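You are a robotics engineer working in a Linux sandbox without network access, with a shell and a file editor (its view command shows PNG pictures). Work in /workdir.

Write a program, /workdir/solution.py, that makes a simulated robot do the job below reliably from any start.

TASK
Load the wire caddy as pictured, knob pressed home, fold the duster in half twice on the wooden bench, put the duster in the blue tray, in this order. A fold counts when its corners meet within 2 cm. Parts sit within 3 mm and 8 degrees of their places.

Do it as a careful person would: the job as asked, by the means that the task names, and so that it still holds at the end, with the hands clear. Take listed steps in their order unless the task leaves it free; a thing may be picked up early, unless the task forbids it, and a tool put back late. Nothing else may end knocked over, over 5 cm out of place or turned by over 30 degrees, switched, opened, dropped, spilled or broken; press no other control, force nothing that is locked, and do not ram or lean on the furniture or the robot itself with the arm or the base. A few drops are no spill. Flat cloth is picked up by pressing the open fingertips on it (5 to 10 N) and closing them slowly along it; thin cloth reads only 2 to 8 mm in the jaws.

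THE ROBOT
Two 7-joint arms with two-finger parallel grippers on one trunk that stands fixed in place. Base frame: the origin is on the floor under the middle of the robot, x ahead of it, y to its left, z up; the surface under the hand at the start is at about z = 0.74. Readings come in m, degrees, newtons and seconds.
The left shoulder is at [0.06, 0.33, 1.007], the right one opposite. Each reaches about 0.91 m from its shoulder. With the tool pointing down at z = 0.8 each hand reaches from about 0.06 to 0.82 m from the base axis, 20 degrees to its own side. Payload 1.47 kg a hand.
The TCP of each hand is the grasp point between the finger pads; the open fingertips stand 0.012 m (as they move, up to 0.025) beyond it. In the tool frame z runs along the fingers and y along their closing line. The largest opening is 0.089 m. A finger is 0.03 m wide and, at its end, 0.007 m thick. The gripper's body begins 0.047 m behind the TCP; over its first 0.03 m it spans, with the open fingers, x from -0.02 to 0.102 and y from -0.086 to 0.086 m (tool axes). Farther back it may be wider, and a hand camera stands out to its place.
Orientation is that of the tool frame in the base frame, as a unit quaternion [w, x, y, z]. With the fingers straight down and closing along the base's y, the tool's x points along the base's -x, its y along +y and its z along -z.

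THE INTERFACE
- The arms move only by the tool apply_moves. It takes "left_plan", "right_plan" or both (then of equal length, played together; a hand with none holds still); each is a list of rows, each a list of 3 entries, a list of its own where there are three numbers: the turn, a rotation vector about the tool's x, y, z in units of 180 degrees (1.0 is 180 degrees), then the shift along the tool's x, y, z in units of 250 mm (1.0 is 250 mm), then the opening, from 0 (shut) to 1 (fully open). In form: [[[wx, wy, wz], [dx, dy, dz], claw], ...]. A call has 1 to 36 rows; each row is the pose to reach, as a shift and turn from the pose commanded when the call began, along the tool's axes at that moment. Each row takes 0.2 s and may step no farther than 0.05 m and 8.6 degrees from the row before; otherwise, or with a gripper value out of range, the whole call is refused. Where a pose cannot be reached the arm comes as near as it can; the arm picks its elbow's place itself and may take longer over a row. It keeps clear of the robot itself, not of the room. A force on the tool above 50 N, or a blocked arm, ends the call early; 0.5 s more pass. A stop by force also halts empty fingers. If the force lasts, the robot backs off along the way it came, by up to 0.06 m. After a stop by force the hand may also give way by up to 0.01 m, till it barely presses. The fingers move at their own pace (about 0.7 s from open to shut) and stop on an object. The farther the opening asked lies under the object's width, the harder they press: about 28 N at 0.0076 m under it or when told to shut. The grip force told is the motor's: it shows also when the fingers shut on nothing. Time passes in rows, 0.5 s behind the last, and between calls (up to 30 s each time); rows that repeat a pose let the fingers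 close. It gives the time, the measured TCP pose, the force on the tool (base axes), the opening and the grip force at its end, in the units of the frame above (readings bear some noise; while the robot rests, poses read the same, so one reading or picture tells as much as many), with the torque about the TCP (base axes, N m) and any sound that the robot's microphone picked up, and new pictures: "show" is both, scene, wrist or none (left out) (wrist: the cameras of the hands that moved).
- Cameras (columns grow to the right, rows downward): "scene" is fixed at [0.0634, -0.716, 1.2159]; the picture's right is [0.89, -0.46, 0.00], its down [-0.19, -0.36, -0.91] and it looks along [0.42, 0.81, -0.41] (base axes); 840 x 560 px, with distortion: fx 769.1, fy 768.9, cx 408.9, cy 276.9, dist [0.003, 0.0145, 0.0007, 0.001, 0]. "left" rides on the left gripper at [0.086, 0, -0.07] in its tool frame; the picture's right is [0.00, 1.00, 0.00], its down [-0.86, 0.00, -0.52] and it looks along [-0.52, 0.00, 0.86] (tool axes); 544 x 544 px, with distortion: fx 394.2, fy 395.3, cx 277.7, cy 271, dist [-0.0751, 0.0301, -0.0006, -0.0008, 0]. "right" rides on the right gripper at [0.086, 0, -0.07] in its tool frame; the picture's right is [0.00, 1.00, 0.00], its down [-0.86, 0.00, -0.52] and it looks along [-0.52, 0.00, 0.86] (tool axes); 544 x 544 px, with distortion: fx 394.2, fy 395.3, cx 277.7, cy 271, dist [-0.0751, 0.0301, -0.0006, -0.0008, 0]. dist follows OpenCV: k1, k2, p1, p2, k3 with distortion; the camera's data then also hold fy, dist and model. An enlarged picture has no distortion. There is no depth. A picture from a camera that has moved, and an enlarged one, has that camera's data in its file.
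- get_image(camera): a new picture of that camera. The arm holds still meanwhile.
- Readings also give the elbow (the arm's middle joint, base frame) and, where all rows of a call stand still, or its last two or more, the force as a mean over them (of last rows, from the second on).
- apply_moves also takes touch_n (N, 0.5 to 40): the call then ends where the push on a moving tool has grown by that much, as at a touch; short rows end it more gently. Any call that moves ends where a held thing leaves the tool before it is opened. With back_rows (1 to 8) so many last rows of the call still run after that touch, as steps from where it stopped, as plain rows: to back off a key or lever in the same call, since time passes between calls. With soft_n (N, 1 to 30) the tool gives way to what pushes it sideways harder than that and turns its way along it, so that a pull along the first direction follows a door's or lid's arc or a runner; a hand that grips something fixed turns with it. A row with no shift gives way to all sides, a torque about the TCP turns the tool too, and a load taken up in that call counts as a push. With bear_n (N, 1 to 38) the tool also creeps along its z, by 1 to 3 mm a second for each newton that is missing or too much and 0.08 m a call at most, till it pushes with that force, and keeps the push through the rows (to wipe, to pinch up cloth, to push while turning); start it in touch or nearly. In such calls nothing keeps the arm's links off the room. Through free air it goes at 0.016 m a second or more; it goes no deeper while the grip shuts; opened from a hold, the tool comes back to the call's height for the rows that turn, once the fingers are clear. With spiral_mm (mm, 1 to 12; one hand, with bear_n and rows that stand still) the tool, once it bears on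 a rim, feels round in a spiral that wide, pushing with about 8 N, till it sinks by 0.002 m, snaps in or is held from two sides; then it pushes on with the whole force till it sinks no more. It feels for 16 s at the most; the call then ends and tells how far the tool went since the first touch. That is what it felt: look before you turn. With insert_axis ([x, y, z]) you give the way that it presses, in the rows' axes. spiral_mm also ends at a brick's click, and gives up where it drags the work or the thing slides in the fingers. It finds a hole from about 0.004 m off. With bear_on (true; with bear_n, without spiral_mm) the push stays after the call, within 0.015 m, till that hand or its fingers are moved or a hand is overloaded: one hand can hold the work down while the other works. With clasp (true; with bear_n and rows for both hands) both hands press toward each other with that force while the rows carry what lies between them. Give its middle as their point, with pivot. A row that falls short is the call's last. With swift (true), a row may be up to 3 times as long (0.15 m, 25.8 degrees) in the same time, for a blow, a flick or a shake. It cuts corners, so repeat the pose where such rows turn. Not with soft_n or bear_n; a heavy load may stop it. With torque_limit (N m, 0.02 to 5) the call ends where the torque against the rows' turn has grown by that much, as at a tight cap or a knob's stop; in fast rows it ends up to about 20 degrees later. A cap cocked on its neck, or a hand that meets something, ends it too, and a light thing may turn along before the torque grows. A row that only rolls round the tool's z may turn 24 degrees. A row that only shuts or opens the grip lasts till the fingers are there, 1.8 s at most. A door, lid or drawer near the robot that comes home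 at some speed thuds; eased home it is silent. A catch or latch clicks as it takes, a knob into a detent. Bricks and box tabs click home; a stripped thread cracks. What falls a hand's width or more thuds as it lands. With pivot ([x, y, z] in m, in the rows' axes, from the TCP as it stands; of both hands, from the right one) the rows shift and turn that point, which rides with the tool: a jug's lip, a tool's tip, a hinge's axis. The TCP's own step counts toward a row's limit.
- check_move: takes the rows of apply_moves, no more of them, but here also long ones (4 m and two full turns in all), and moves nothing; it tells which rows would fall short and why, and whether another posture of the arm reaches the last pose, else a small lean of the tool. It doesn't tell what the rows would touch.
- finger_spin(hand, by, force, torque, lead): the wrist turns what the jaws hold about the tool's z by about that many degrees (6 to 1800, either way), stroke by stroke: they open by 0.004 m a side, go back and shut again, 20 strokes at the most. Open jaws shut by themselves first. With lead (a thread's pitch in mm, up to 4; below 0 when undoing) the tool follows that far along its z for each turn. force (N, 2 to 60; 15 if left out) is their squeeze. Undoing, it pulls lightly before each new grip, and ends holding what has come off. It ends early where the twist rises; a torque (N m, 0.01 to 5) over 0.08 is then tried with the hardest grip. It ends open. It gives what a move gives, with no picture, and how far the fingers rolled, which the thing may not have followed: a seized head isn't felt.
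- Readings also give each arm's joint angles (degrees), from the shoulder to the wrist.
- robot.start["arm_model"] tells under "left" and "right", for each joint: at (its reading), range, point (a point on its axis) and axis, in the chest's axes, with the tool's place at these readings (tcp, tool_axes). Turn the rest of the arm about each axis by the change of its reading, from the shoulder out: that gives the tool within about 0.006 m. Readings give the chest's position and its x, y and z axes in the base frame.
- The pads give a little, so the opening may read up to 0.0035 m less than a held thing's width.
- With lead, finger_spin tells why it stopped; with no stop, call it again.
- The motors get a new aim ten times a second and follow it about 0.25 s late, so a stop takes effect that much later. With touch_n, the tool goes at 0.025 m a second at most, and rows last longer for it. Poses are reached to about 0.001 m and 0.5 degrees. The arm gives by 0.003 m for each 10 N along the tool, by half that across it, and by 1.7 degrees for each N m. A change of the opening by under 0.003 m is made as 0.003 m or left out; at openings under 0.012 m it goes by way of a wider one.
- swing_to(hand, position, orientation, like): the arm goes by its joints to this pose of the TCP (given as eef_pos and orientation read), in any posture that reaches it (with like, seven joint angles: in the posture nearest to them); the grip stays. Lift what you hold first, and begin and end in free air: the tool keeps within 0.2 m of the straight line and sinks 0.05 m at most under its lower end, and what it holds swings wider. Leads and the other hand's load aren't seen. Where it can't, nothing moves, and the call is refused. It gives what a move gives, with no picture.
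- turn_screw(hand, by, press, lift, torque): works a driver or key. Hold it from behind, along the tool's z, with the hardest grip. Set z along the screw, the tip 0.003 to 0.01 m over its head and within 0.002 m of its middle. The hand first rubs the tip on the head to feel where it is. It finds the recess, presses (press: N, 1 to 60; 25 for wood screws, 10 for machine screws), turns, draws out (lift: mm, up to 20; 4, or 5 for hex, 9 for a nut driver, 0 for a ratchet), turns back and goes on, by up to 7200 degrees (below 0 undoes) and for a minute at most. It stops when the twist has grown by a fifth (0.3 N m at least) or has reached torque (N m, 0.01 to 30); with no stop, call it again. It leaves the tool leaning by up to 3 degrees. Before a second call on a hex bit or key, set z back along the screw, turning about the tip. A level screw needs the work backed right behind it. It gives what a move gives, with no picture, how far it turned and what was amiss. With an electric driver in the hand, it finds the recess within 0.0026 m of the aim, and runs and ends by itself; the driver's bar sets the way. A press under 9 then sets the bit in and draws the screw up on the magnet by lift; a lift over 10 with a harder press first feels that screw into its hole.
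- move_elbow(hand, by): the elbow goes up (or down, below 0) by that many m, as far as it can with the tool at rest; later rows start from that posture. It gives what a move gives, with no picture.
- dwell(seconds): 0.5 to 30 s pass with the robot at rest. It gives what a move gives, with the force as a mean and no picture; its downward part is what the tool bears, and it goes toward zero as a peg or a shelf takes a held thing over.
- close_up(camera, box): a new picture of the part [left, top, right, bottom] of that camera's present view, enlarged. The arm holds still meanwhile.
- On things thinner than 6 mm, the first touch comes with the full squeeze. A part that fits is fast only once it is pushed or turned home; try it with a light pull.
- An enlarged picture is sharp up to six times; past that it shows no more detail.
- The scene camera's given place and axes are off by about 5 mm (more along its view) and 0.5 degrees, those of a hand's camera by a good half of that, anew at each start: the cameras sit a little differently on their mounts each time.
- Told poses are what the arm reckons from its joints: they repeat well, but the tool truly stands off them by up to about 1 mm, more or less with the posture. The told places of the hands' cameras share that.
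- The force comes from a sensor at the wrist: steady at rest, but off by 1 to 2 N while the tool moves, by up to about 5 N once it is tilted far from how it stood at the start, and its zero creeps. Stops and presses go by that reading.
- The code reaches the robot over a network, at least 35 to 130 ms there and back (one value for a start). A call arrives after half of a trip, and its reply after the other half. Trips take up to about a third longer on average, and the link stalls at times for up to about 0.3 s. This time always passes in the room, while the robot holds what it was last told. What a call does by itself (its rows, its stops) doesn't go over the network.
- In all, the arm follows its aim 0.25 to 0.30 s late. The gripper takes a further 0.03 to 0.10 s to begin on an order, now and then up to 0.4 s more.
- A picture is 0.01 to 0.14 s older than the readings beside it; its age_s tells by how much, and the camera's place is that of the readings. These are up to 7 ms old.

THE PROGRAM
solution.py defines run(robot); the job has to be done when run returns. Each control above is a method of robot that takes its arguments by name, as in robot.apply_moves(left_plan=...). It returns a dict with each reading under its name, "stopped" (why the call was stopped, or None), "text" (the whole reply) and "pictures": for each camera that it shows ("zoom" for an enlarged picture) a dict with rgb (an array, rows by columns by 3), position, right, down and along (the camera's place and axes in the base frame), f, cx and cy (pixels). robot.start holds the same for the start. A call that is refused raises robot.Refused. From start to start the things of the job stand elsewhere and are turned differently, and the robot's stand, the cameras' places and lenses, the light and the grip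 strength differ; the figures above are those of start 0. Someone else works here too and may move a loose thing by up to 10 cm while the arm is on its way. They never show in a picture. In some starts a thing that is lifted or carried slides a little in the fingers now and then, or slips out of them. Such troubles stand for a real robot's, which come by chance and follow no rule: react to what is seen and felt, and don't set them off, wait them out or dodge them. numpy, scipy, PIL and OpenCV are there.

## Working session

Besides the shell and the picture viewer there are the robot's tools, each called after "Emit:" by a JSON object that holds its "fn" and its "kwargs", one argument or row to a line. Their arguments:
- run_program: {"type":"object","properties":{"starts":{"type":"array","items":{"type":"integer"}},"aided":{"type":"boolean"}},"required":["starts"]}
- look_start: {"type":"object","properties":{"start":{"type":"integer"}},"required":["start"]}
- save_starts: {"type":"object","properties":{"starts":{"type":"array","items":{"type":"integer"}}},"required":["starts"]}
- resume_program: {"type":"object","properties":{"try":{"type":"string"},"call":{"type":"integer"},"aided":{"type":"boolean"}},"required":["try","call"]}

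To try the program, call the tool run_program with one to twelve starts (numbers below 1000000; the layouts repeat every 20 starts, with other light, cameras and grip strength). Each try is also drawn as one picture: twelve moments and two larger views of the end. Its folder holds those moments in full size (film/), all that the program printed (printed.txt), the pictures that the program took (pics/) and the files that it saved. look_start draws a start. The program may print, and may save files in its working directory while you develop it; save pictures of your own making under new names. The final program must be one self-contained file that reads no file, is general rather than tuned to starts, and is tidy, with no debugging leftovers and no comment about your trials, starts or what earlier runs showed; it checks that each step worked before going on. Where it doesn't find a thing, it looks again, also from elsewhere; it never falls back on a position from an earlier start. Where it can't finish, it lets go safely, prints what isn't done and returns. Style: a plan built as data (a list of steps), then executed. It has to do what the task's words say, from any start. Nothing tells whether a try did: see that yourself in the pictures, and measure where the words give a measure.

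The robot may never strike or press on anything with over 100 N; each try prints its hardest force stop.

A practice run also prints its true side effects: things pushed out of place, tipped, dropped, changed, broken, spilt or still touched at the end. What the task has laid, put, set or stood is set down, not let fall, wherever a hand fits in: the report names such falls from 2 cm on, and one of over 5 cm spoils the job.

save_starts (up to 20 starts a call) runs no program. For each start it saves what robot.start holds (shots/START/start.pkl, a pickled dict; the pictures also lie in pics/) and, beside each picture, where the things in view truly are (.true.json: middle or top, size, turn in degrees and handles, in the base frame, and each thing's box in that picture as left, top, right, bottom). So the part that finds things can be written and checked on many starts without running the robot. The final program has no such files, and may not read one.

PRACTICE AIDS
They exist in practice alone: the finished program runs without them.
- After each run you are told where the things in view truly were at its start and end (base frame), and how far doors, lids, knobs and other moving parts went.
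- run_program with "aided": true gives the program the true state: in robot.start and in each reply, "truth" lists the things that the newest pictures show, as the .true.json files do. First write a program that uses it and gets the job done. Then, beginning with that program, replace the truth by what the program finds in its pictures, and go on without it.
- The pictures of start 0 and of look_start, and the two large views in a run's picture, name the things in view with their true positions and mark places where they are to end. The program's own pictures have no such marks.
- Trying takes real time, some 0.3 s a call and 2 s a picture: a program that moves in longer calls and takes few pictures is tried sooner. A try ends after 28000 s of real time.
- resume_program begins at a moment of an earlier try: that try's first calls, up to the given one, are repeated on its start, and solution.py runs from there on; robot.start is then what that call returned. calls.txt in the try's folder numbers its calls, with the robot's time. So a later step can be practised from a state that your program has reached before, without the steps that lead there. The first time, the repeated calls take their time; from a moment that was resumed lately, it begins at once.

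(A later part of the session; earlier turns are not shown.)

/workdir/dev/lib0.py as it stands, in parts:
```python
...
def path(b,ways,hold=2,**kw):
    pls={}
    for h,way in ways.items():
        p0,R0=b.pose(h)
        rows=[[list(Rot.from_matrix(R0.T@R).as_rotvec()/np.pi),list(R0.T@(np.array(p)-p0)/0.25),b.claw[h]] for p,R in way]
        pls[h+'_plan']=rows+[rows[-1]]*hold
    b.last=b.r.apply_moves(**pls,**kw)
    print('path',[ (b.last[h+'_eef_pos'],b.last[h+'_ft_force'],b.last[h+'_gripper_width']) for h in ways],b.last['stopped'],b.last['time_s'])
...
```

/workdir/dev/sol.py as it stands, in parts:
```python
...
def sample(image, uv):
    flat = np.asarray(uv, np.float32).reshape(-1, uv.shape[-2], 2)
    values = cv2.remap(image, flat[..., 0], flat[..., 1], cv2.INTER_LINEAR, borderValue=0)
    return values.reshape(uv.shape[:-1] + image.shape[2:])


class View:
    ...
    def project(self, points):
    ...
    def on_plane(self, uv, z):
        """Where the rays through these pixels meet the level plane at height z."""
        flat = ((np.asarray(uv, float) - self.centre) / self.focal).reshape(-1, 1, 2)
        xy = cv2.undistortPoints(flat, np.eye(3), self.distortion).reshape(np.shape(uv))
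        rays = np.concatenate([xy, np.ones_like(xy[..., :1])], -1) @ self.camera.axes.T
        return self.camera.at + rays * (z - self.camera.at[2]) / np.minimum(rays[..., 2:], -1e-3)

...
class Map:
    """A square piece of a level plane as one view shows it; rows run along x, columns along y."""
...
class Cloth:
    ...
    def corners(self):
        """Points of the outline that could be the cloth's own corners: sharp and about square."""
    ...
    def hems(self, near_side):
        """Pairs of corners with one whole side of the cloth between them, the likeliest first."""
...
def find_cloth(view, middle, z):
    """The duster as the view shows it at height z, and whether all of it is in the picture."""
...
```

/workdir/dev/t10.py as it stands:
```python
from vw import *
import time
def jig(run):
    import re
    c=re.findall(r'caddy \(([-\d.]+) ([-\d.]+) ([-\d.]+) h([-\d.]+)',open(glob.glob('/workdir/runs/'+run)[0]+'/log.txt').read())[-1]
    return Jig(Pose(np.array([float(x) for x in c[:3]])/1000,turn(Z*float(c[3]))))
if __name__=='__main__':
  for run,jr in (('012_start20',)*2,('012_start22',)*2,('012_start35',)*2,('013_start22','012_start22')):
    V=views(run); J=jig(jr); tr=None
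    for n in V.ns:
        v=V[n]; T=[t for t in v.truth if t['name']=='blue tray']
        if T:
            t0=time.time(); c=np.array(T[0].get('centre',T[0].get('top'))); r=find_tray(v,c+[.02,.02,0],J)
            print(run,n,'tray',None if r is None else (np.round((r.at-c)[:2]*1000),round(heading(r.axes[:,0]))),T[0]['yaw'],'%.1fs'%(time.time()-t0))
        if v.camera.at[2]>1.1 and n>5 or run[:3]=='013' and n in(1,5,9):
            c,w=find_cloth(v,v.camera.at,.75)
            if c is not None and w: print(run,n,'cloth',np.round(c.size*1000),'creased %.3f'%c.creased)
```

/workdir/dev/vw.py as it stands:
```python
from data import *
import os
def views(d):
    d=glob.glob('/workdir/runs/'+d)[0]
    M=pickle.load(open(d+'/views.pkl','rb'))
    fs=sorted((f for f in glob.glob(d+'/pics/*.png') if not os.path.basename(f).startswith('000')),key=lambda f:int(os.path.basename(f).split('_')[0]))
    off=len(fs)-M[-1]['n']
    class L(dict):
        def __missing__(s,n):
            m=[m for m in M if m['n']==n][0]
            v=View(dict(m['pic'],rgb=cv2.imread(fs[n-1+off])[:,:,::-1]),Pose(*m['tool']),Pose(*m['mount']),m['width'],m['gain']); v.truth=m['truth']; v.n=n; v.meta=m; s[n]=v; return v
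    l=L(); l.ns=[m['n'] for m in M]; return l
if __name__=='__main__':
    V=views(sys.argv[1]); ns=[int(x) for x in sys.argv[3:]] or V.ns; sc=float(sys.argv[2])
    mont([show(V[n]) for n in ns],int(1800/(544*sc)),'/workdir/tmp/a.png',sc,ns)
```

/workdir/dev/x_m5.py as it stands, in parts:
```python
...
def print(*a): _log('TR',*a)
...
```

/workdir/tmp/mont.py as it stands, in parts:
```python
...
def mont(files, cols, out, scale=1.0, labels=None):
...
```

```bash
cd /workdir/dev; sed -n '/STEP duster spread/,$p' /workdir/runs/030*145*/log.txt | cut -c1-210 | head -150
```

```text
 243.6 === STEP duster spread flat real 548
 247.6    mv l <330.0 470.3 1019.3 y-150 l-0.2,-0.2> F[-0.6, -0.1, 0.1] w88.8 J-26,-34,0  
 249.0    mv r <444.0 -345.3 1096.6 y-180 l-0.1,-21.2> F[0.0, 0.2, 0.1] w88.8 J16,-36,-14  
 249.0   V34 right TRUE [[500, 15, 743], [542, -67, 743], [653, -81, 743], [581, 150, 746]] 0.44 0.801
 249.0 find_tray [0.5001, -0.3455] -> (494.1 -342.5 744.0 h-6.0 l0.0,0.0)
 251.6    mv r <329.5 -470.1 1019.4 y170 l0.5,0.2> F[0.0, 0.1, 0.2] w88.8 J7,-39,-26  
 255.5    mv l <462.5 -32.7 1094.2 y-180 l0.3,-21.1> F[-0.2, -0.1, 0.3] w88.8 J-15,1,64  
 255.5   V35 left TRUE [[500, 15, 743], [542, -67, 743], [653, -81, 743], [581, 150, 746]] 0.44 0.801
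 255.5 see -> Cloth (569.6 19.4 0.0 h18.7 l0.0,0.0) size [190. 242.] sides [ 97. 153. 214. 160.] area 0.0319 cr 0.102
 255.5 is_block Cloth (569.6 19.4 0.0 h18.7 l0.0,0.0) size [190. 242.] sides [ 97. 153. 214. 160.] area 0.0319 cr 0.102 [0.269 0.269] -> False
 255.5 corner_grip right -> [<655.3 -58.1 770.9 y77 l0.9,3.9> [-0.975, 0.2223, 0.0] 0.024]
 255.5 corner_grip left -> [<595.8 126.4 770.9 y-58 l-2.1,3.4> [-0.8466, -0.5322, -0.0] 0.03]
 261.6    mv r <656.6 -59.1 831.4 y77 l0.7,3.7> F[0.3, 0.1, -0.1] w40.3 J25,47,-3 l <596.9 126.2 831.7 y-58 l-2.0,3.5> F[-0.5, 0.1, 0.1] w39.5 J-9,35,34  
 261.6   V36 right TRUE [[500, 15, 743], [542, -67, 743], [653, -81, 743], [581, 150, 746]] 0.44 0.801
 261.6 shows_in V36 -> True
 261.6   V37 left TRUE [[500, 15, 743], [542, -67, 743], [653, -81, 743], [581, 150, 746]] 0.44 0.801
 261.6 shows_in V37 -> True
 263.3    mv r <655.8 -58.1 795.9 y77 l0.8,3.8> F[-0.2, 0.0, 0.0] w40.3 J25,50,-2 l <595.7 126.3 796.0 y-58 l-2.4,3.3> F[-0.4, 0.0, 0.1] w39.5 J-9,38,34  
 265.1    mv r <655.3 -57.5 771.5 y78 l1.2,3.8> F[0.4, 0.4, 0.0] w40.3 J25,52,-2 l <595.7 125.7 770.5 y-58 l-2.0,3.3> F[0.3, 1.0, 0.1] w39.5 J-7,41,32 {'touch_n': 7} 
 265.1 come_down -> None
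 272.8    fg r <639.9 -54.0 768.0 y77 l0.9,3.5> F[1.4, -0.2, 6.8] w5.3 J26,49,-2 l <583.0 116.4 767.4 y-58 l-2.1,3.1> F[0.1, 1.5, 6.4] w6.4 J-6,40,32 {'bear_n': 7} 
 272.8 pinch -> None
 277.5    mv r <332.5 -138.2 1014.1 y90 l0.2,0.6> F[-0.1, 0.1, -0.2] w4.5 J29,-28,4 l <331.4 63.6 1015.1 y-90 l0.3,0.3> F[-0.5, 0.1, 0.1] w6.4 J-9,-27,45  
 277.5      OFF right <333.1 -137.5 1018.0 y90 l0.0,0.0> [29.7 -28 4.3 135.4 2.6 72.9 122.6] 
 277.5      OFF left <333.1 64.5 1018.0 y-90 l0.0,0.0> [-9.7 -27.8 45.2 126.8 20 75 116.8] 
 283.4    mv r <627.5 -137.8 777.0 y90 l0.2,-0.0> F[-0.2, 0.3, -0.2] w4.5 J20,38,-1 l <627.8 62.2 777.5 y-90 l-0.3,0.0> F[-0.3, 0.1, 0.1] w6.4 J0,49,34  
 285.0    fg r <627.4 -137.7 777.2 y90 l0.2,-0.0> F[0.1, 0.2, -0.1] w35.6 J20,38,-1 l <627.8 62.3 777.3 y-90 l-0.3,0.0> F[-0.3, 0.2, 0.1] w36.4 J0,49,34  
 287.3    mv r <627.4 -137.6 899.0 y90 l0.2,-0.0> F[0.2, 0.3, -0.8] w35.6 J20,28,-2 l <627.7 62.3 899.8 y-90 l-0.2,-0.1> F[-0.4, 0.4, 0.1] w36.4 J-1,40,38  
 287.3 lay_out -> None
 291.2    mv r <330.6 -469.8 1021.8 y170 l-0.0,-0.2> F[0.1, 0.2, 0.1] w35.6 J6,-39,-25  
 294.2    mv l <462.1 -33.3 1095.9 y180 l-0.0,-21.4> F[-0.3, -0.1, 0.4] w88.5 J-20,0,68  
 294.2   V38 left TRUE [[389, 95, 750], [404, -153, 745], [652, -164, 746], [653, 93, 743]] 0.95 0.769
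 294.2 see -> Cloth (516.6 -35.0 0.0 h0.0 l0.0,0.0) size [273. 269.] sides [269. 266. 261. 249.] area 0.0700 cr 0.000
 294.2 is_block Cloth (516.6 -35.0 0.0 h0.0 l0.0,0.0) size [273. 269.] sides [269. 266. 261. 249.] area 0.0700 cr 0.000 [0.269 0.269] -> False
 294.2 corner_grip right -> [<626.6 85.8 770.9 y179 l-4.1,-2.9> [-0.0238, -0.9997, 0.0] 0.024]
 294.2 corner_grip left -> [<409.8 90.4 770.9 y-4 l-4.0,0.3> [-0.065, -0.9979, -0.0] 0.024]
 302.4    mv r <625.6 85.3 829.0 y179 l-4.3,-2.7> F[-0.3, 0.1, -0.1] w39.5 J37,59,1 l <408.1 89.9 831.5 y-4 l-3.9,0.7> F[-0.3, 0.1, 0.0] w40.3 J0,3,33  
 302.4   V39 right TRUE [[389, 95, 750], [404, -153, 745], [652, -164, 746], [653, 93, 743]] 0.95 0.769
 302.4 shows_in V39 -> True
 302.4   V40 left TRUE [[389, 95, 750], [404, -153, 745], [652, -164, 746], [653, 93, 743]] 0.95 0.769
 302.4 shows_in V40 -> True
 304.1    mv r <626.5 85.7 795.6 y179 l-4.3,-2.8> F[-0.1, -0.3, 0.0] w39.5 J37,61,1 l <410.4 90.8 795.6 y-4 l-3.8,0.1> F[-0.1, 0.2, 0.4] w40.3 J-3,10,36  
 306.6    mv r <626.3 86.1 770.9 y179 l-3.7,-3.3> F[-0.1, 0.0, 0.0] w39.5 J37,62,1 l <410.1 90.2 771.2 y-4 l-4.4,0.0> F[-0.4, 0.2, 0.2] w40.3 J-2,14,33 {'touch_n': 7} 
 306.6 come_down -> None
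 314.2    fg r <627.2 71.0 767.6 y179 l-3.5,-3.1> F[-0.2, 1.9, 7.0] w6.4 J36,59,1 l <410.4 72.8 767.3 y-4 l-4.2,0.0> F[-0.6, 2.1, 6.8] w4.5 J1,16,32 {'bear_n': 7} 
 314.2 pinch -> None
 320.0    mv r <555.0 -46.2 967.7 y122 l-5.3,3.4> F[0.3, 0.4, 0.0] w5.9 J37,24,-8 l <434.7 37.7 968.2 y147 l2.1,-5.9> F[-0.7, -0.6, 1.2] w4.5 J2,-1,37  stopped in row 26 (left hand): the force on the tool passe
 320.0 !! lay_out SETBACK the hands were stopped (stopped in row 26 (left hand): the force on the tool passed its limit at 54 N (the readings are from after the stop) (hand on the other arm); the commanded pose
 322.6    mv l <435.4 41.3 793.5 y147 l2.2,-5.4> F[0.3, 0.5, 1.8] w4.5 J7,18,30 r <559.6 -42.1 794.3 y123 l-4.5,2.2> F[-0.3, 0.1, 0.0] w5.9 J36,35,-7  
 322.6      OFF left <434.7 37.7 795.0 y147 l2.1,-5.9> [7.8 18.3 30.9 129.4 -25.9 34.5 25.6] 
 322.6      OFF right <555.0 -46.2 795.0 y122 l-5.3,3.4> [36.8 35.4 -7.1 96.6 1.6 52.5 87.2] 
 324.3    fg l <435.4 41.4 793.8 y147 l2.2,-5.9> F[0.0, 0.3, 0.3] w36.4 J8,18,30 r <559.7 -42.1 794.6 y123 l-4.5,2.2> F[-0.2, -0.1, 0.1] w36.1 J36,35,-7  
 326.4    mv l <430.8 39.6 900.1 y147 l2.2,-5.9> F[-0.6, 0.3, 0.3] w36.4 J4,3,36 r <561.3 -38.6 899.9 y123 l-4.5,2.2> F[-0.2, 0.1, -0.1] w36.1 J37,27,-7  
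 326.4 !! FAILED Setback('the hands were stopped (stopped in row 26 (left hand): the force on the tool passed its limit at 54 N (the readings are from after the stop) (hand on the other arm); the commanded pose
 326.4 === STEP duster spread flat real 815
 329.8    mv r <330.4 -470.1 1018.6 y170 l0.1,-0.0> F[-0.1, 0.2, -0.2] w36.4 J17,-43,-33  
 331.8    mv l <461.3 -35.5 1096.1 y-180 l0.0,-21.2> F[-0.4, -0.2, 0.3] w88.8 J9,0,39  
 331.8   V41 left TRUE [[391, 23, 785], [350, -11, 749], [596, -102, 745], [590, -50, 759]] 0.45 0.791
 331.8 see -> Cloth (491.6 5.4 0.0 h-20.3 l0.0,0.0) size [273. 138.] sides [262. 271. 105. 123.] area 0.0326 cr 0.097
 331.8 is_block Cloth (491.6 5.4 0.0 h-20.3 l0.0,0.0) size [273. 138.] sides [262. 271. 105. 123.] area 0.0326 cr 0.097 [0.269 0.269] -> False
 331.8 corner_grip right -> [<575.4 -87.0 770.9 y158 l3.7,-1.5> [0.3792, 0.9253, -0.0] 0.024]
 331.8 corner_grip left -> [<369.7 -11.9 770.9 y-22 l3.7,-1.5> [0.3665, 0.9304, 0.0] 0.024]
 339.2    mv r <576.5 -86.7 832.1 y158 l3.8,-1.6> F[0.0, 0.3, 0.2] w40.3 J39,27,-16 l <368.2 -11.6 831.0 y-21 l3.8,-1.4> F[-0.6, 0.0, -0.2] w40.0 J6,15,43  
 339.2   V42 right TRUE [[391, 23, 785], [350, -11, 749], [596, -102, 745], [590, -50, 759]] 0.45 0.791
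 339.2 shows_in V42 -> True
 339.2   V43 left TRUE [[391, 23, 785], [350, -11, 749], [596, -102, 745], [590, -50, 759]] 0.45 0.791
 339.2 shows_in V43 -> True
 340.8    mv r <575.5 -87.5 796.0 y158 l3.8,-1.7> F[0.1, -0.2, 0.1] w40.0 J38,30,-15 l <370.4 -11.5 795.7 y-22 l3.8,-1.5> F[-0.2, 0.1, -0.3] w40.0 J8,20,40  
 342.6    mv r <575.5 -87.0 771.8 y158 l3.9,-1.6> F[-0.7, -0.3, 1.7] w40.3 J37,33,-14 l <369.8 -11.8 771.4 y-22 l3.8,-1.5> F[-0.5, 0.2, 0.1] w40.0 J10,24,38 {'touch_n': 7} 
 342.6 come_down -> None
 350.3    fg r <583.0 -70.7 771.6 y158 l3.8,-1.5> F[-1.2, -1.0, 6.9] w6.4 J37,35,-13 l <376.9 2.7 767.1 y-22 l3.6,-1.5> F[-1.7, -1.5, 7.5] w4.5 J8,23,37 {'bear_n': 7} 
 350.3 pinch -> None
 361.3    mv r <332.5 -137.2 1018.5 y90 l-0.2,-0.0> F[-0.2, 0.1, -0.1] w3.6 J53,-29,-14 l <333.3 71.0 1017.9 y-90 l-0.0,-0.3> F[-0.6, -0.1, 0.0] w4.5 J11,-22,27  
 367.8    mv r <627.4 -137.2 776.2 y90 l0.2,0.2> F[-0.8, 0.2, 1.5] w3.6 J36,40,-21 l <626.7 71.4 777.3 y-90 l-0.1,-0.1> F[-1.2, -0.1, 2.3] w4.5 J10,43,17  
 369.4    fg r <626.7 -137.4 775.8 y90 l0.2,0.2> F[0.0, 0.1, 0.5] w35.6 J36,40,-21 l <627.2 71.7 777.3 y-90 l-0.1,-0.1> F[0.0, -0.1, 1.2] w36.4 J10,43,17  
 371.9    mv r <627.2 -136.9 899.7 y90 l0.2,0.1> F[-0.3, -0.2, 0.1] w35.6 J37,30,-24 l <626.7 70.9 899.5 y-90 l-0.1,-0.1> F[-0.5, 0.2, 0.2] w36.4 J9,34,20  
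 371.9 lay_out -> None
 375.7    mv r <329.9 -468.8 1021.9 y170 l-0.1,0.4> F[-0.1, 0.1, -0.1] w35.6 J26,-47,-38  
 379.0    mv l <462.4 -33.5 1096.1 y180 l0.1,-21.0> F[-0.4, 0.3, 0.3] w88.8 J11,0,36  
 379.0   V44 left TRUE [[516, -80, 750], [626, 124, 756], [514, -21, 748], [646, -152, 743]] 0.39 0.79
 379.0 see -> Cloth (610.2 -2.7 0.0 h-29.1 l0.0,0.0) size [205. 246.] sides [ 58. 204.  46. 238.] area 0.0277 cr 0.094
 379.0 is_block Cloth (610.2 -2.7 0.0 h-29.1 l0.0,0.0) size [205. 246.] sides [ 58. 204.  46. 238.] area 0.0277 cr 0.094 [0.269 0.269] -> False
 379.0 corner_grip right -> [<481.2 -41.4 770.9 y59 l-2.1,-3.4> [0.8532, -0.5216, -0.0] 0.024]
 379.0 corner_grip left -> [<604.8 124.7 770.9 y-161 l-3.8,-1.3> [0.3215, -0.9469, 0.0] 0.024]
 384.9    mv r <480.2 -41.9 830.8 y59 l-2.3,-3.4> F[-0.3, 0.1, -0.1] w39.5 J34,17,1 l <605.4 124.3 831.1 y-161 l-3.6,-1.4> F[-0.2, 0.0, 0.0] w40.0 J-1,30,24  
 384.9   V45 right TRUE [[516, -80, 750], [626, 124, 756], [514, -21, 748], [646, -152, 743]] 0.39 0.79
 384.9 shows_in V45 -> True
 384.9   V46 left TRUE [[516, -80, 750], [626, 124, 756], [514, -21, 748], [646, -152, 743]] 0.39 0.79
 384.9 shows_in V46 -> True
 387.2    mv r <481.5 -40.8 796.0 y59 l-1.9,-3.6> F[-0.3, 0.1, 0.2] w39.5 J34,21,0 l <605.0 124.6 796.3 y-161 l-4.1,-1.3> F[-0.3, 0.3, -0.1] w40.0 J-1,34,23  
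 389.2    mv r <480.5 -41.6 771.4 y59 l-2.0,-3.6> F[-0.2, 0.3, 0.7] w39.5 J34,24,0 l <605.0 124.6 771.6 y-161 l-3.7,-1.3> F[-0.9, 0.3, 1.9] w40.3 J0,37,22 {'touch_n': 7} 
 389.2 come_down -> None
 396.8    fg r <495.9 -49.0 770.3 y58 l-1.8,-3.5> F[-2.4, 0.6, 6.9] w7.3 J33,25,0 l <612.1 108.6 770.9 y-161 l-3.7,-1.5> F[-1.1, 2.0, 6.9] w8.4 J2,38,21 {'bear_n': 7} 
 396.8 pinch -> None
 401.5    mv r <332.6 -138.5 1014.4 y90 l-0.1,0.1> F[-0.4, 0.0, -0.3] w4.5 J27,-28,6 l <331.8 69.3 1015.5 y-90 l0.0,0.2> F[-0.7, 0.1, 0.2] w7.6 J16,-21,23  
 401.5      OFF right <333.1 -137.5 1018.0 y90 l0.0,0.0> [27.9 -28.4 6 135.6 3 72.8 122.6] 
 401.5      OFF left <333.1 70.5 1018.0 y-90 l0.0,0.0> [16.6 -21.4 23.4 128.2 8.9 71.9 125.6] 
 408.0    mv r <627.2 -136.8 777.4 y90 l-0.1,0.1> F[-0.4, 0.0, 0.0] w4.5 J20,38,-2 l <627.4 71.9 776.8 y-90 l0.1,-0.1> F[-0.4, 0.3, 1.8] w7.6 J12,43,15  
 409.6    fg r <628.0 -136.9 777.6 y90 l-0.1,0.1> F[-0.3, 0.0, 0.0] w36.4 J20,38,-2 l <627.2 71.7 776.0 y-90 l0.0,0.0> F[-0.3, 0.4, 0.4] w35.6 J12,43,15  
 411.9    mv r <626.9 -136.2 899.6 y90 l-0.1,0.2> F[-0.4, -0.1, -0.4] w36.4 J21,28,-2 l <626.7 71.8 899.9 y-90 l0.0,0.0> F[-0.1, 0.2, 0.0] w35.6 J12,34,16  
 411.9 lay_out -> None
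 415.8    mv r <331.6 -470.2 1019.9 y170 l0.1,-0.1> F[-0.2, 0.1, -0.1] w36.4 J4,-38,-24  
 418.8    mv l <463.0 -32.8 1095.6 y180 l0.1,-21.2> F[0.2, 0.3, 0.2] w88.8 J15,0,32  
 418.8   V47 left TRUE [[625, -154, 743], [639, 107, 745], [476, 113, 745], [438, -152, 745]] 0.73 0.767
 418.8 see -> Cloth (544.7 -32.0 0.0 h-2.9 l0.0,0.0) size [209. 287.] sides [173. 208. 270. 271.] area 0.0526 cr 0.058
 418.8 is_block Cloth (544.7 -32.0 0.0 h-2.9 l0.0,0.0) size [209. 287.] sides [173. 208. 270. 271.] area 0.0526 cr 0.058 [0.269 0.269] -> False
 418.8 corner_grip right -> [<443.5 -128.7 770.9 y86 l-0.3,-4.0> [0.9975, -0.0707, -0.0] 0.024]
 418.8 corner_grip left -> [<478.3 90.5 770.9 y-99 l-0.6,-4.0> [0.9876, -0.1573, 0.0] 0.024]
 423.2    mv r <444.3 -128.3 829.4 y86 l-0.5,-4.0> F[-0.6, 0.2, -0.3] w40.3 J5,4,22 l <477.4 88.4 831.2 y-99 l-0.7,-3.9> F[-0.2, 0.0, 0.4] w39.5 J9,12,21  
 423.2   V48 right TRUE [[625, -154, 743], [639, 107, 745], [476, 113, 745], [438, -152, 745]] 0.73 0.767
 423.2 shows_in V48 -> True
 423.2   V49 left TRUE [[625, -154, 743], [639, 107, 745], [476, 113, 745], [438, -152, 745]] 0.73 0.767
 423.2 shows_in V49 -> True
 425.5    mv r <443.2 -130.2 796.4 y86 l-0.4,-4.1> F[-0.3, 0.1, -0.1] w40.3 J6,9,21 l <478.3 90.9 796.6 y-99 l-0.8,-4.0> F[-0.5, 0.4, 0.2] w39.5 J6,17,23  
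 427.4    mv r <443.4 -129.4 770.8 y86 l0.0,-4.1> F[-0.3, -0.4, -0.3] w40.3 J7,13,19 l <478.1 90.9 770.7 y-99 l-0.8,-4.0> F[-0.2, 0.4, 0.4] w39.5 J8,20,20 {'touch_n': 7} 
 427.4 come_down -> None
 435.1    fg r <461.9 -129.4 767.3 y86 l-0.0,-4.4> F[-1.8, 0.4, 6.1] w2.8 J7,16,18 l <496.6 86.3 767.3 y-99 l-0.9,-4.2> F[-2.5, 0.1, 6.9] w8.1 J9,23,19 {'bear_n': 7} 
 435.1 pinch -> None
 439.7    mv r <334.6 -138.2 1015.8 y90 l-0.2,0.5> F[-0.6, 0.1, -0.1] w2.8 J8,-29,21 l <333.6 69.3 1014.6 y-90 l0.3,0.5> F[0.0, 0.4, 0.1] w8.1 J12,-21,26  
 439.7      OFF left <333.1 70.5 1018.0 y-90 l0.0,0.0> [12.3 -21.4 26.9 127.7 10.1 72.3 124.5] 
 445.4    mv r <627.7 -137.3 777.2 y90 l-0.2,-0.1> F[-0.3, 0.1, -0.1] w2.8 J6,39,14 l <628.1 72.6 777.8 y-90 l-0.2,-0.3> F[-0.2, 0.2, 0.4] w7.6 J10,43,18  
 447.0    fg r <627.6 -137.3 776.8 y90 l-0.2,-0.2> F[-0.5, 0.0, -0.1] w36.1 J6,39,14 l <628.2 72.7 777.8 y-90 l-0.2,-0.3> F[-0.3, 0.2, 0.1] w36.1 J10,43,18  
 449.3    mv r <627.1 -137.0 899.7 y90 l-0.2,-0.2> F[-0.6, 0.1, -0.3] w36.1 J4,29,18 l <628.8 72.1 899.5 y-90 l-0.2,-0.3> F[-0.1, 0.5, -0.1] w35.6 J9,34,19  
 449.3 lay_out -> None
 452.3    mv r <331.8 -472.0 1020.6 y170 l0.2,-0.4> F[-0.5, 0.4, 0.2] w36.1 J-14,-34,-10  
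 455.4    mv l <463.2 -34.1 1095.9 y-180 l0.3,-21.0> F[0.4, 0.4, -0.1] w88.8 J10,1,38  
 455.4   V50 left TRUE [[379, -156, 745], [393, 113, 743], [657, 97, 747], [645, -160, 743]] 1 0.755
 455.4 see -> Cloth (514.8 -27.7 0.0 h-2.8 l0.0,0.0) size [272. 274.] sides [268. 270. 261. 273.] area 0.0720 cr 0.000
 455.4 is_block Cloth (514.8 -27.7 0.0 h-2.8 l0.0,0.0) size [272. 274.] sides [268. 270. 261. 273.] area 0.0720 cr 0.000 [0.269 0.269] -> True
 455.4 spread -> None
 455.4 === STEP duster folded once real 1222
 455.4   V51 left TRUE [[379, -156, 745], [393, 113, 743], [657, 97, 747], [645, -160, 743]] 1 0.755
 455.4 see -> Cloth (514.5 -27.6 0.0 h-2.9 l0.0,0.0) size [272. 274.] sides [268. 270. 260. 272.] area 0.0718 cr 0.000
 455.4 is_block Cloth (514.5 -27.6 0.0 h-2.9 l0.0,0.0) size [272. 274.] sides [268. 270. 260. 272.] area 0.0718 cr 0.000 [0.269 0.269] -> True
 460.4    mv l <649.2 66.7 832.3 y-93 l0.1,3.9> F[-0.4, 0.6, 0.2] w39.5 J11,47,19 r <639.7 -129.0 832.8 y87 l0.3,3.7> F[-0.3, 0.3, 0.1] w40.0 J6,39,16  
 460.4   V52 left TRUE [[379, -156, 745], [393, 113, 743], [657, 97, 747], [645, -160, 743]] 1 0.755
 460.4 shows_in V52 -> True
 460.4   V53 right TRUE [[379, -156, 745], [393, 113, 743], [657, 97, 747], [645, -160, 743]] 1 0.755
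 460.4 shows_in V53 -> True
 461.9    mv l <648.4 68.1 794.8 y-93 l0.3,3.9> F[0.0, 0.4, 0.3] w39.5 J11,49,18 r <639.4 -130.4 795.0 y87 l0.3,4.2> F[-0.6, 0.1, 0.0] w40.0 J6,42,15  
 463.6    mv l <648.6 68.1 771.4 y-93 l0.1,3.9> F[-0.1, 0.1, 0.6] w39.5 J11,51,17 r <638.4 -129.2 770.9 y87 l0.3,4.2> F[-0.5, 0.2, -0.2] w40.0 J7,44,14 {'touch_n': 7} 
 463.6 come_down -> None
 471.2    fg l <632.6 68.7 768.2 y-93 l0.4,3.7> F[0.8, 0.3, 6.9] w7.6 J11,48,17 r <623.6 -128.0 767.1 y87 l0.4,3.2> F[0.8, -0.5, 6.8] w6.7 J7,42,14 {'bear_n': 7} 
 471.2 pinch -> None
 474.3    mv l <449.2 75.3 831.8 y-93 l-1.1,-15.1> F[-0.1, 0.3, 0.3] w3.1 J15,5,18 r <437.4 -118.6 831.3 y87 l-0.8,-14.7> F[-0.6, 0.0, -0.3] w6.7 J14,0,16  
 474.3      OFF left <451.7 74.4 835.6 y-93 l-0.7,-15.5> [15.8 5.7 18.2 139.7 -23.5 23.4 141.8] 
 474.3      OFF right <440.1 -118.7 835.5 y87 l-0.7,-15.7> [14.1 0.4 16.4 145.8 -21.4 22.9 142.4] 
 474.3   V54 left TRUE [[382, -156, 745], [397, 113, 743], [457, 105, 821], [450, -148, 812]] 0.51 0.823
 474.3 edge_shift [0.3869, 0.0771, 0.0] -0.0035
 474.3   V55 right TRUE [[382, -156, 745], [397, 113, 743], [457, 105, 821], [450, -148, 812]] 0.51 0.823
```

```bash
cd /workdir/dev; cat > h1.py <<'E'
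from t10 import *
import sys
V=views(sys.argv[1]); ims=[]
for n in map(int,sys.argv[2].split(',')):
    v=V[n]; c=np.array([t for t in v.truth if t['name']=='duster'][0]['own_corners'])
    cl=find_cloth(v,c.mean(0),.745)[0]
    print(n,[(np.round(k.at[:2]*1000).tolist(),round(k.flaw,1)) for k in cl.corners()])
    for h in cl.hems(False): print('   hem',[np.round(k.at[:2]*1000).tolist() for k in h],(h[1].index-h[0].index)%len(cl.outline)*2)
    P=Map(v,cl.frame.at,0.2,0.745,0.001); im=np.uint8(np.clip(sample(v.rgb,P.uv)[...,::-1],0,255)).copy()
    for p in c:
        q=v.on_plane(v.project(p),0.745); cv2.circle(im,tuple(np.int32((q[:2]-P.origin)/P.cell)[::-1].tolist()),3,(0,0,255),-1)
    ims.append(np.ascontiguousarray(im[::-1,::-1]))
mont(ims,4,'/workdir/tmp/a.png',1)
E
python3 h1.py 030_start145 35,38,41,47
python3 - <<'E'
import glob,re,os
n=0
for d in sorted(glob.glob('/workdir/runs/0[123]*')):
    try: L=open(d+'/log.txt').read().split('\n')
    except: continue
    for i,l in enumerate(L):
        if 'pinch ->' in l and any('lay_out' in x for x in L[i:i+12]) and ' l <' in L[i-1] and ' r <' in L[i-1]:
            y={m[0]:int(m[1]) for m in re.findall(r' ([lr]) <[^>]*? y(-?\d+)',L[i-1])}; n+=1
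            nxt=next((x for x in L[i:] if ' see ->' in x),'')
            if -40<y['l']<150 or -150<y['r']<40: print(os.path.basename(d),y,nxt[-70:])
print(n)
E
```

```text
35 [([507.0, -83.0], np.float64(3.0)), ([561.0, -90.0], np.float64(3.9)), ([651.0, -81.0], np.float64(1.5)), ([580.0, 151.0], np.float64(1.6))]
   hem [[651.0, -81.0], [580.0, 151.0]] 270
   hem [[580.0, 151.0], [507.0, -83.0]] 290
38 [([397.0, -151.0], np.float64(3.4)), ([651.0, -164.0], np.float64(2.4)), ([652.0, 92.0], np.float64(0.8)), ([386.0, 98.0], np.float64(1.7))]
   hem [[651.0, -164.0], [652.0, 92.0]] 258
   hem [[652.0, 92.0], [386.0, 98.0]] 268
   hem [[386.0, 98.0], [397.0, -151.0]] 258
   hem [[397.0, -151.0], [651.0, -164.0]] 264
41 [([345.0, -9.0], np.float64(1.7)), ([595.0, -102.0], np.float64(2.2)), ([626.0, -8.0], np.float64(2.0)), ([380.0, 89.0], np.float64(2.7))]
   hem [[345.0, -9.0], [595.0, -102.0]] 270
   hem [[626.0, -8.0], [380.0, 89.0]] 278
47 [([436.0, -152.0], np.float64(0.8)), ([641.0, -161.0], np.float64(3.4)), ([637.0, 106.0], np.float64(2.0)), ([475.0, 115.0], np.float64(1.6))]
   hem [[475.0, 115.0], [436.0, -152.0]] 274
   hem [[641.0, -161.0], [637.0, 106.0]] 270
016_start68 {'r': 103, 'l': -17} 0.0) size [145. 165.] sides [141. 113. 142. 142.] area 0.0189 cr 0.021
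016_start68 {'r': 27, 'l': -86} 0.0) size [144. 223.] sides [108. 100. 169. 214.] area 0.0237 cr 0.039
016_start69 {'r': 11, 'l': -105} 0.0) size [142. 215.] sides [ 94.  75. 191.  58.] area 0.0203 cr 0.086
016_start76 {'r': 13, 'l': -103} 0.0) size [141. 178.] sides [114. 123. 136. 153.] area 0.0196 cr 0.029
018_start68 {'r': 36, 'l': -126} 
018_start70 {'r': -11, 'l': -172} 
030_start145 {'r': 179, 'l': -4} 0.0) size [273. 138.] sides [262. 271. 105. 123.] area 0.0326 cr 0.097
030_start145 {'r': 158, 'l': -22} 0.0) size [205. 246.] sides [ 58. 204.  46. 238.] area 0.0277 cr 0.094
149
```

View /workdir/tmp/a.png

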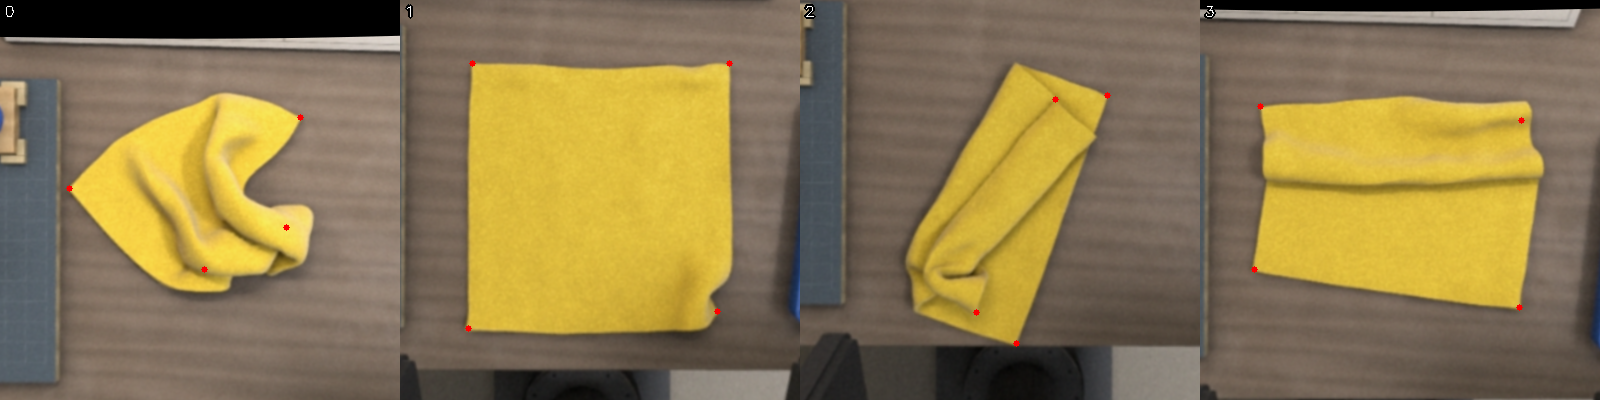

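```bash
cd /workdir/dev; cat f2.py; python3 f2.py '030*' | cut -c1-250; sed -n '/STEP duster folded twice/,$p' /workdir/runs/030*146*/log.txt | cut -c1-210 | head -60
```

```text
import sys,glob,re,numpy as np,ast
R=[]
for d in sorted(sum((glob.glob('/workdir/runs/'+p) for p in sys.argv[1].split(',')),[])):
    L=open(d+'/log.txt').read().split('\n')
    try: a=next(i for i,l in enumerate(L) if 'STEP duster folded twice' in l); b=next(i for i,l in enumerate(L) if 'fold_twice ->' in l)
    except StopIteration: continue
    T=lambda l: np.array(ast.literal_eval(re.search(r'TRUE (\[\[.*\]\])',l)[1]),float)
    S=L[a:b]; H=T(next(l for l in S if 'TRUE' in l)); Q=T(next(l for l in L[b:] if 'TRUE' in l)); mid=T([l for l in S if 'TRUE' in l][-1])
    h=np.radians(float(re.search(r' h(-?[\d.]+)',next(l for l in S if ' see ' in l))[1])); u=np.array([-np.sin(h),np.cos(h),0]); v=np.array([np.cos(h),np.sin(h),0])
    o=np.argsort(H@u); r=sorted(o[:2],key=lambda k:H[k,2]); l_=sorted(o[2:],key=lambda k:-H[k,2]); o=r+l_; H,Q,mid=H[o],Q[o],mid[o]
    i=next(i for i,l in enumerate(S) if 'scoop ->' in l); j=next(i for i,l in enumerate(S) if 'edge_shift' in l)
    P=lambda l:[float(x) for x in re.search(r'<([-\d.]+) ([-\d.]+) ([-\d.]+) y-?\d+ l([-\d.]+).* w([\d.]+)',l).groups()]
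    g,e=P(S[i-1]),P(S[j+1]); tip=lambda p: np.array(p[:3])@u-22*np.sin(np.radians(p[3]))
    print(d[-3:],'tilt %2.0f w%4.1f es%5.1f'%(e[3],g[4],1000*float(S[j].split()[-1])),'pre L2 %3.0f L3-L4 %3.0f'%((H[1]-H[0])@u,(H[2]-H[3])@u),'bite4 %2.0f'%(H[3]@u-tip(g)),'tip %2.0f'%(tip(e)-H[0]@u),
      'Q',np.int32(np.round((Q[1:]-Q[0])@u)),'x',np.int32(np.round((Q[1:]-Q[0])@v)),'L1mv %.0f'%((Q[0]-H[0])@u),'z',np.int32(Q[:,2]-740))
140 tilt 22 w 9.2 es -2.0 pre L2   2 L3-L4  -6 bite4 10 tip 25 Q [ 2  1 13] x [-3 -4 -6] L1mv 3 z [ 5 10 19 25]
141 tilt 22 w 8.8 es -4.0 pre L2   1 L3-L4  -6 bite4 15 tip 22 Q [  1 -22  -9] x [-4 -2 -3] L1mv 3 z [ 3  8 15 20]
144 tilt 22 w 9.2 es -2.8 pre L2   3 L3-L4  -6 bite4 12 tip 23 Q [ 3  0 11] x [-3 -4 -3] L1mv 2 z [ 5 10 21 25]
145 tilt 22 w 8.7 es -3.0 pre L2   7 L3-L4  -1 bite4  8 tip 27 Q [ 6 -2 17] x [-2  3 -1] L1mv 4 z [ 3 12 18 26]
146 tilt 22 w 8.7 es -3.5 pre L2   0 L3-L4  -7 bite4 15 tip 22 Q [  0 -19 -11] x [-2 -2 -1] L1mv 2 z [ 3  8 14 20]
147 tilt 22 w 9.2 es -3.0 pre L2   6 L3-L4  -2 bite4 11 tip 25 Q [ 7 -4 12] x [-4  1  0] L1mv 3 z [ 4  9 21 24]
150 tilt 22 w 9.0 es -0.5 pre L2   5 L3-L4  -2 bite4 12 tip 22 Q [ 5 -1 13] x [-4 -5 -6] L1mv 1 z [ 4  9 18 22]
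152 tilt 22 w10.3 es -1.2 pre L2   0 L3-L4  -8 bite4 14 tip 22 Q [ 0 -3  8] x [-3 -3 -2] L1mv 1 z [ 4  9 18 24]
158 tilt 22 w 9.7 es -0.5 pre L2   4 L3-L4  -2 bite4 10 tip 22 Q [ 4 -2 12] x [-6 -5 -5] L1mv 2 z [ 6 10 20 22]
167 tilt 22 w 9.5 es -6.8 pre L2   2 L3-L4  -6 bite4 14 tip 24 Q [ 3 -3 10] x [-1  0  1] L1mv 4 z [ 5 11 21 25]
170 tilt 22 w 8.8 es -4.8 pre L2   1 L3-L4  -7 bite4 14 tip 23 Q [ 1 -4  9] x [-2 -1  3] L1mv 3 z [ 4 10 20 22]
 324.7 === STEP duster folded twice real 771
 328.1    mv r <330.5 -471.0 1020.9 y170 l0.1,-0.0> F[0.1, -0.4, -0.3] w35.7 J123,37,-157  
 332.3    SWING r <330.6 -470.9 1021.3 y170 l0.2,-0.0> F[0.6, -0.2, -0.6] w35.7 J-2,-36,-19  
 335.3    mv l <362.7 122.3 1096.2 y180 l0.1,-21.2> F[-0.4, 0.1, 0.4] w88.3 J22,-36,14  
 335.3   V44 left TRUE [[289, 260, 747], [289, -7, 744], [287, -7, 750], [286, 253, 752]] 0.5 0.76
 335.3 see 2 -> Cloth (353.9 123.6 0.0 h0.0 l0.0,0.0) size [139. 273.] sides [137. 136. 272. 267.] area 0.0364 cr 0.000
 335.3 is_block Cloth (353.9 123.6 0.0 h0.0 l0.0,0.0) size [139. 273.] sides [137. 136. 272. 267.] area 0.0364 cr 0.000 [0.138 0.27] -> True
 338.8    mv l <339.8 246.5 827.7 y-180 l-9.2,-0.2> F[0.5, -0.2, -0.9] w49.6 J24,-22,-14  
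 338.8   V45 left TRUE [[289, 260, 747], [289, -7, 744], [287, -7, 750], [286, 253, 752]] 0.5 0.76
 338.8 shows_in V45 -> True
 340.0    mv l <342.5 245.5 792.3 y180 l-9.1,0.1> F[-0.2, 0.4, -1.5] w49.6 J28,-13,-16  
 341.6    mv l <341.9 246.9 768.1 y-180 l-9.1,-0.0> F[-0.1, -0.4, 0.0] w49.6 J32,-7,-18 {'touch_n': 12} 
 341.6 come_down -> None
 342.8    fg l <341.8 246.4 767.3 y-180 l-8.8,-0.1> F[-1.5, 0.6, 4.7] w49.9 J32,-7,-18 {'bear_n': 6} 
 346.8    fg l <341.6 234.9 767.8 y180 l-28.6,0.1> F[-0.9, -0.1, 3.5] w8.7 J37,-3,-31  
 346.8 scoop -> None
 350.1    mv l <343.0 53.3 838.9 y-180 l9.6,0.0> F[-0.4, 0.0, -0.7] w6.5 J30,2,16  
 350.1   V46 left TRUE [[305, 85, 797], [288, -5, 744], [287, -6, 750], [293, 73, 830]] 0.24 0.837
 350.1 edge_shift [0.3416, -0.0119, 0.0] -0.0035
 352.5    mv l <341.1 22.9 786.3 y180 l22.0,-0.1> F[0.3, -0.2, 2.3] w6.5 J37,20,16  
 354.1    fg l <340.4 23.4 785.4 y180 l22.1,-0.1> F[-0.1, -0.4, -0.3] w36.3 J37,20,16  
 356.3    mv l <340.6 4.8 901.1 y180 l22.0,-0.1> F[-0.3, -0.2, -0.5] w36.3 J37,11,18  
 356.3 fold_over -> None
 356.3 fold_twice -> None
 356.3 === STEP duster in the tray real 849
 358.1    mv l <299.6 123.6 1095.0 y180 l-0.4,-20.8> F[0.2, 0.0, -0.4] w88.7 J39,-44,8  
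 358.1   V47 left TRUE [[285, -16, 760], [286, -5, 743], [284, -5, 748], [284, -24, 754]] 0.27 0.772
 358.1 see 3 -> Cloth (348.0 43.4 0.0 h0.6 l0.0,0.0) size [139. 145.] sides [138. 135. 140. 143.] area 0.0192 cr 0.000
 358.1 is_block Cloth (348.0 43.4 0.0 h0.6 l0.0,0.0) size [139. 145.] sides [138. 135. 140. 143.] area 0.0192 cr 0.000 [0.135 0.137] -> True
 361.6    mv l <330.0 469.7 1021.9 y-150 l0.5,-0.4> F[-0.2, -0.1, -0.3] w88.7 J20,-44,-34  
 363.6    mv r <328.0 -191.2 1095.7 y-180 l-0.1,-21.3> F[1.1, -1.3, 0.1] w88.7 J9,-53,16  
 363.6   V48 right TRUE [[285, -16, 760], [286, -5, 743], [284, -5, 748], [284, -24, 754]] 0.27 0.772
 363.6 find_tray [0.3854, -0.1915] -> (385.4 -194.5 744.0 h-2.0 l0.0,0.0)
 366.9    mv r <339.6 -14.7 827.1 y-179 l10.4,0.2> F[0.2, -0.6, 0.2] w58.0 J13,0,33  
 366.9   V49 right TRUE [[285, -16, 760], [286, -5, 743], [284, -5, 748], [284, -24, 754]] 0.27 0.772
 366.9 shows_in V49 -> True
 368.3    mv r <340.2 -14.7 792.2 y-179 l10.8,-0.1> F[0.0, -0.8, 0.0] w58.0 J14,7,32  
 369.9    mv r <341.7 -14.4 768.4 y-179 l11.2,0.3> F[-0.3, -0.8, 3.0] w58.0 J14,12,30 {'touch_n': 12} 
 369.9 come_down -> None
 371.1    fg r <342.0 -13.8 767.3 y-179 l11.2,0.3> F[-2.0, -2.5, 8.4] w58.9 J15,12,30 {'bear_n': 8} 
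 376.2    fg r <341.6 -2.0 769.0 y-180 l36.1,-0.2> F[0.8, -2.4, 9.0] w8.1 J-29,37,69  
 376.2 scoop -> None
 378.2    mv r <341.0 38.7 905.0 y-180 l35.5,0.1> F[0.7, -0.6, -0.3] w6.8 J-66,18,114  
 378.2      OFF right <341.6 38.0 909.0 y-180 l36.1,-0.2> [-66.9 18.9 114.7 147.7 26.9 16 20.3] 
 380.5    mv r <379.1 -149.8 913.7 y178 l36.2,-1.2> F[0.2, -0.6, 0.4] w6.8 J-110,38,122  
 380.5   V50 right TRUE [[324, -142, 921], [294, -159, 751], [328, -160, 889], [324, -164, 907]] 0.16 0.921
 380.5 find_tray [0.3854, -0.1945, 0.744] -> (385.4 -194.5 744.0 h-2.0 l0.0,0.0)
 385.3    mv r <375.3 -241.9 779.4 y178 l36.2,-1.3> F[0.7, 0.6, 4.3] w7.1 J-95,34,83  
 386.5    fg r <375.3 -234.3 784.1 y178 l36.0,-1.3> F[0.5, -0.3, 0.0] w29.5 J-95,34,85  
 388.3    fg r <375.2 -234.4 784.4 y178 l36.0,-1.3> F[0.4, -0.1, 0.3] w29.5 J-95,34,85  
 390.5    mv r <373.9 -264.1 900.1 y178 l35.9,-1.4> F[0.5, -0.3, 0.3] w30.1 J-128,42,118  
 390.5 put_in_tray -> None
 390.5 === STEP duster seen folded in the tray, hands clear real 977
 392.4    mv r <330.3 -193.9 1096.2 y-180 l0.0,-21.4> F[0.3, -0.2, -0.2] w88.7 J-125,51,168  
 398.4    SWING r <330.2 -194.3 1096.3 y-180 l0.1,-21.6> F[0.1, -0.5, 0.0] w88.7 J24,-50,6  
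 398.4   V51 right TRUE [[320, -251, 756], [302, -203, 748], [356, -265, 752], [322, -250, 750]] 0.29 0.777
 398.4 find_tray [0.3854, -0.1945] -> (385.4 -191.5 744.0 h-2.0 l0.0,0.0)
 398.4 is_block Cloth (381.9 -183.5 0.0 h-4.4 l0.0,0.0) size [147. 154.] sides [133. 129. 139. 147.] area 0.0194 cr 0.000 [0.135 0.137] -> True
 401.3    mv r <330.0 -470.9 1020.2 y170 l0.1,0.2> F[0.4, -0.6, 0.2] w88.7 J12,-40,-30  
 401.3 check_tray -> None
```

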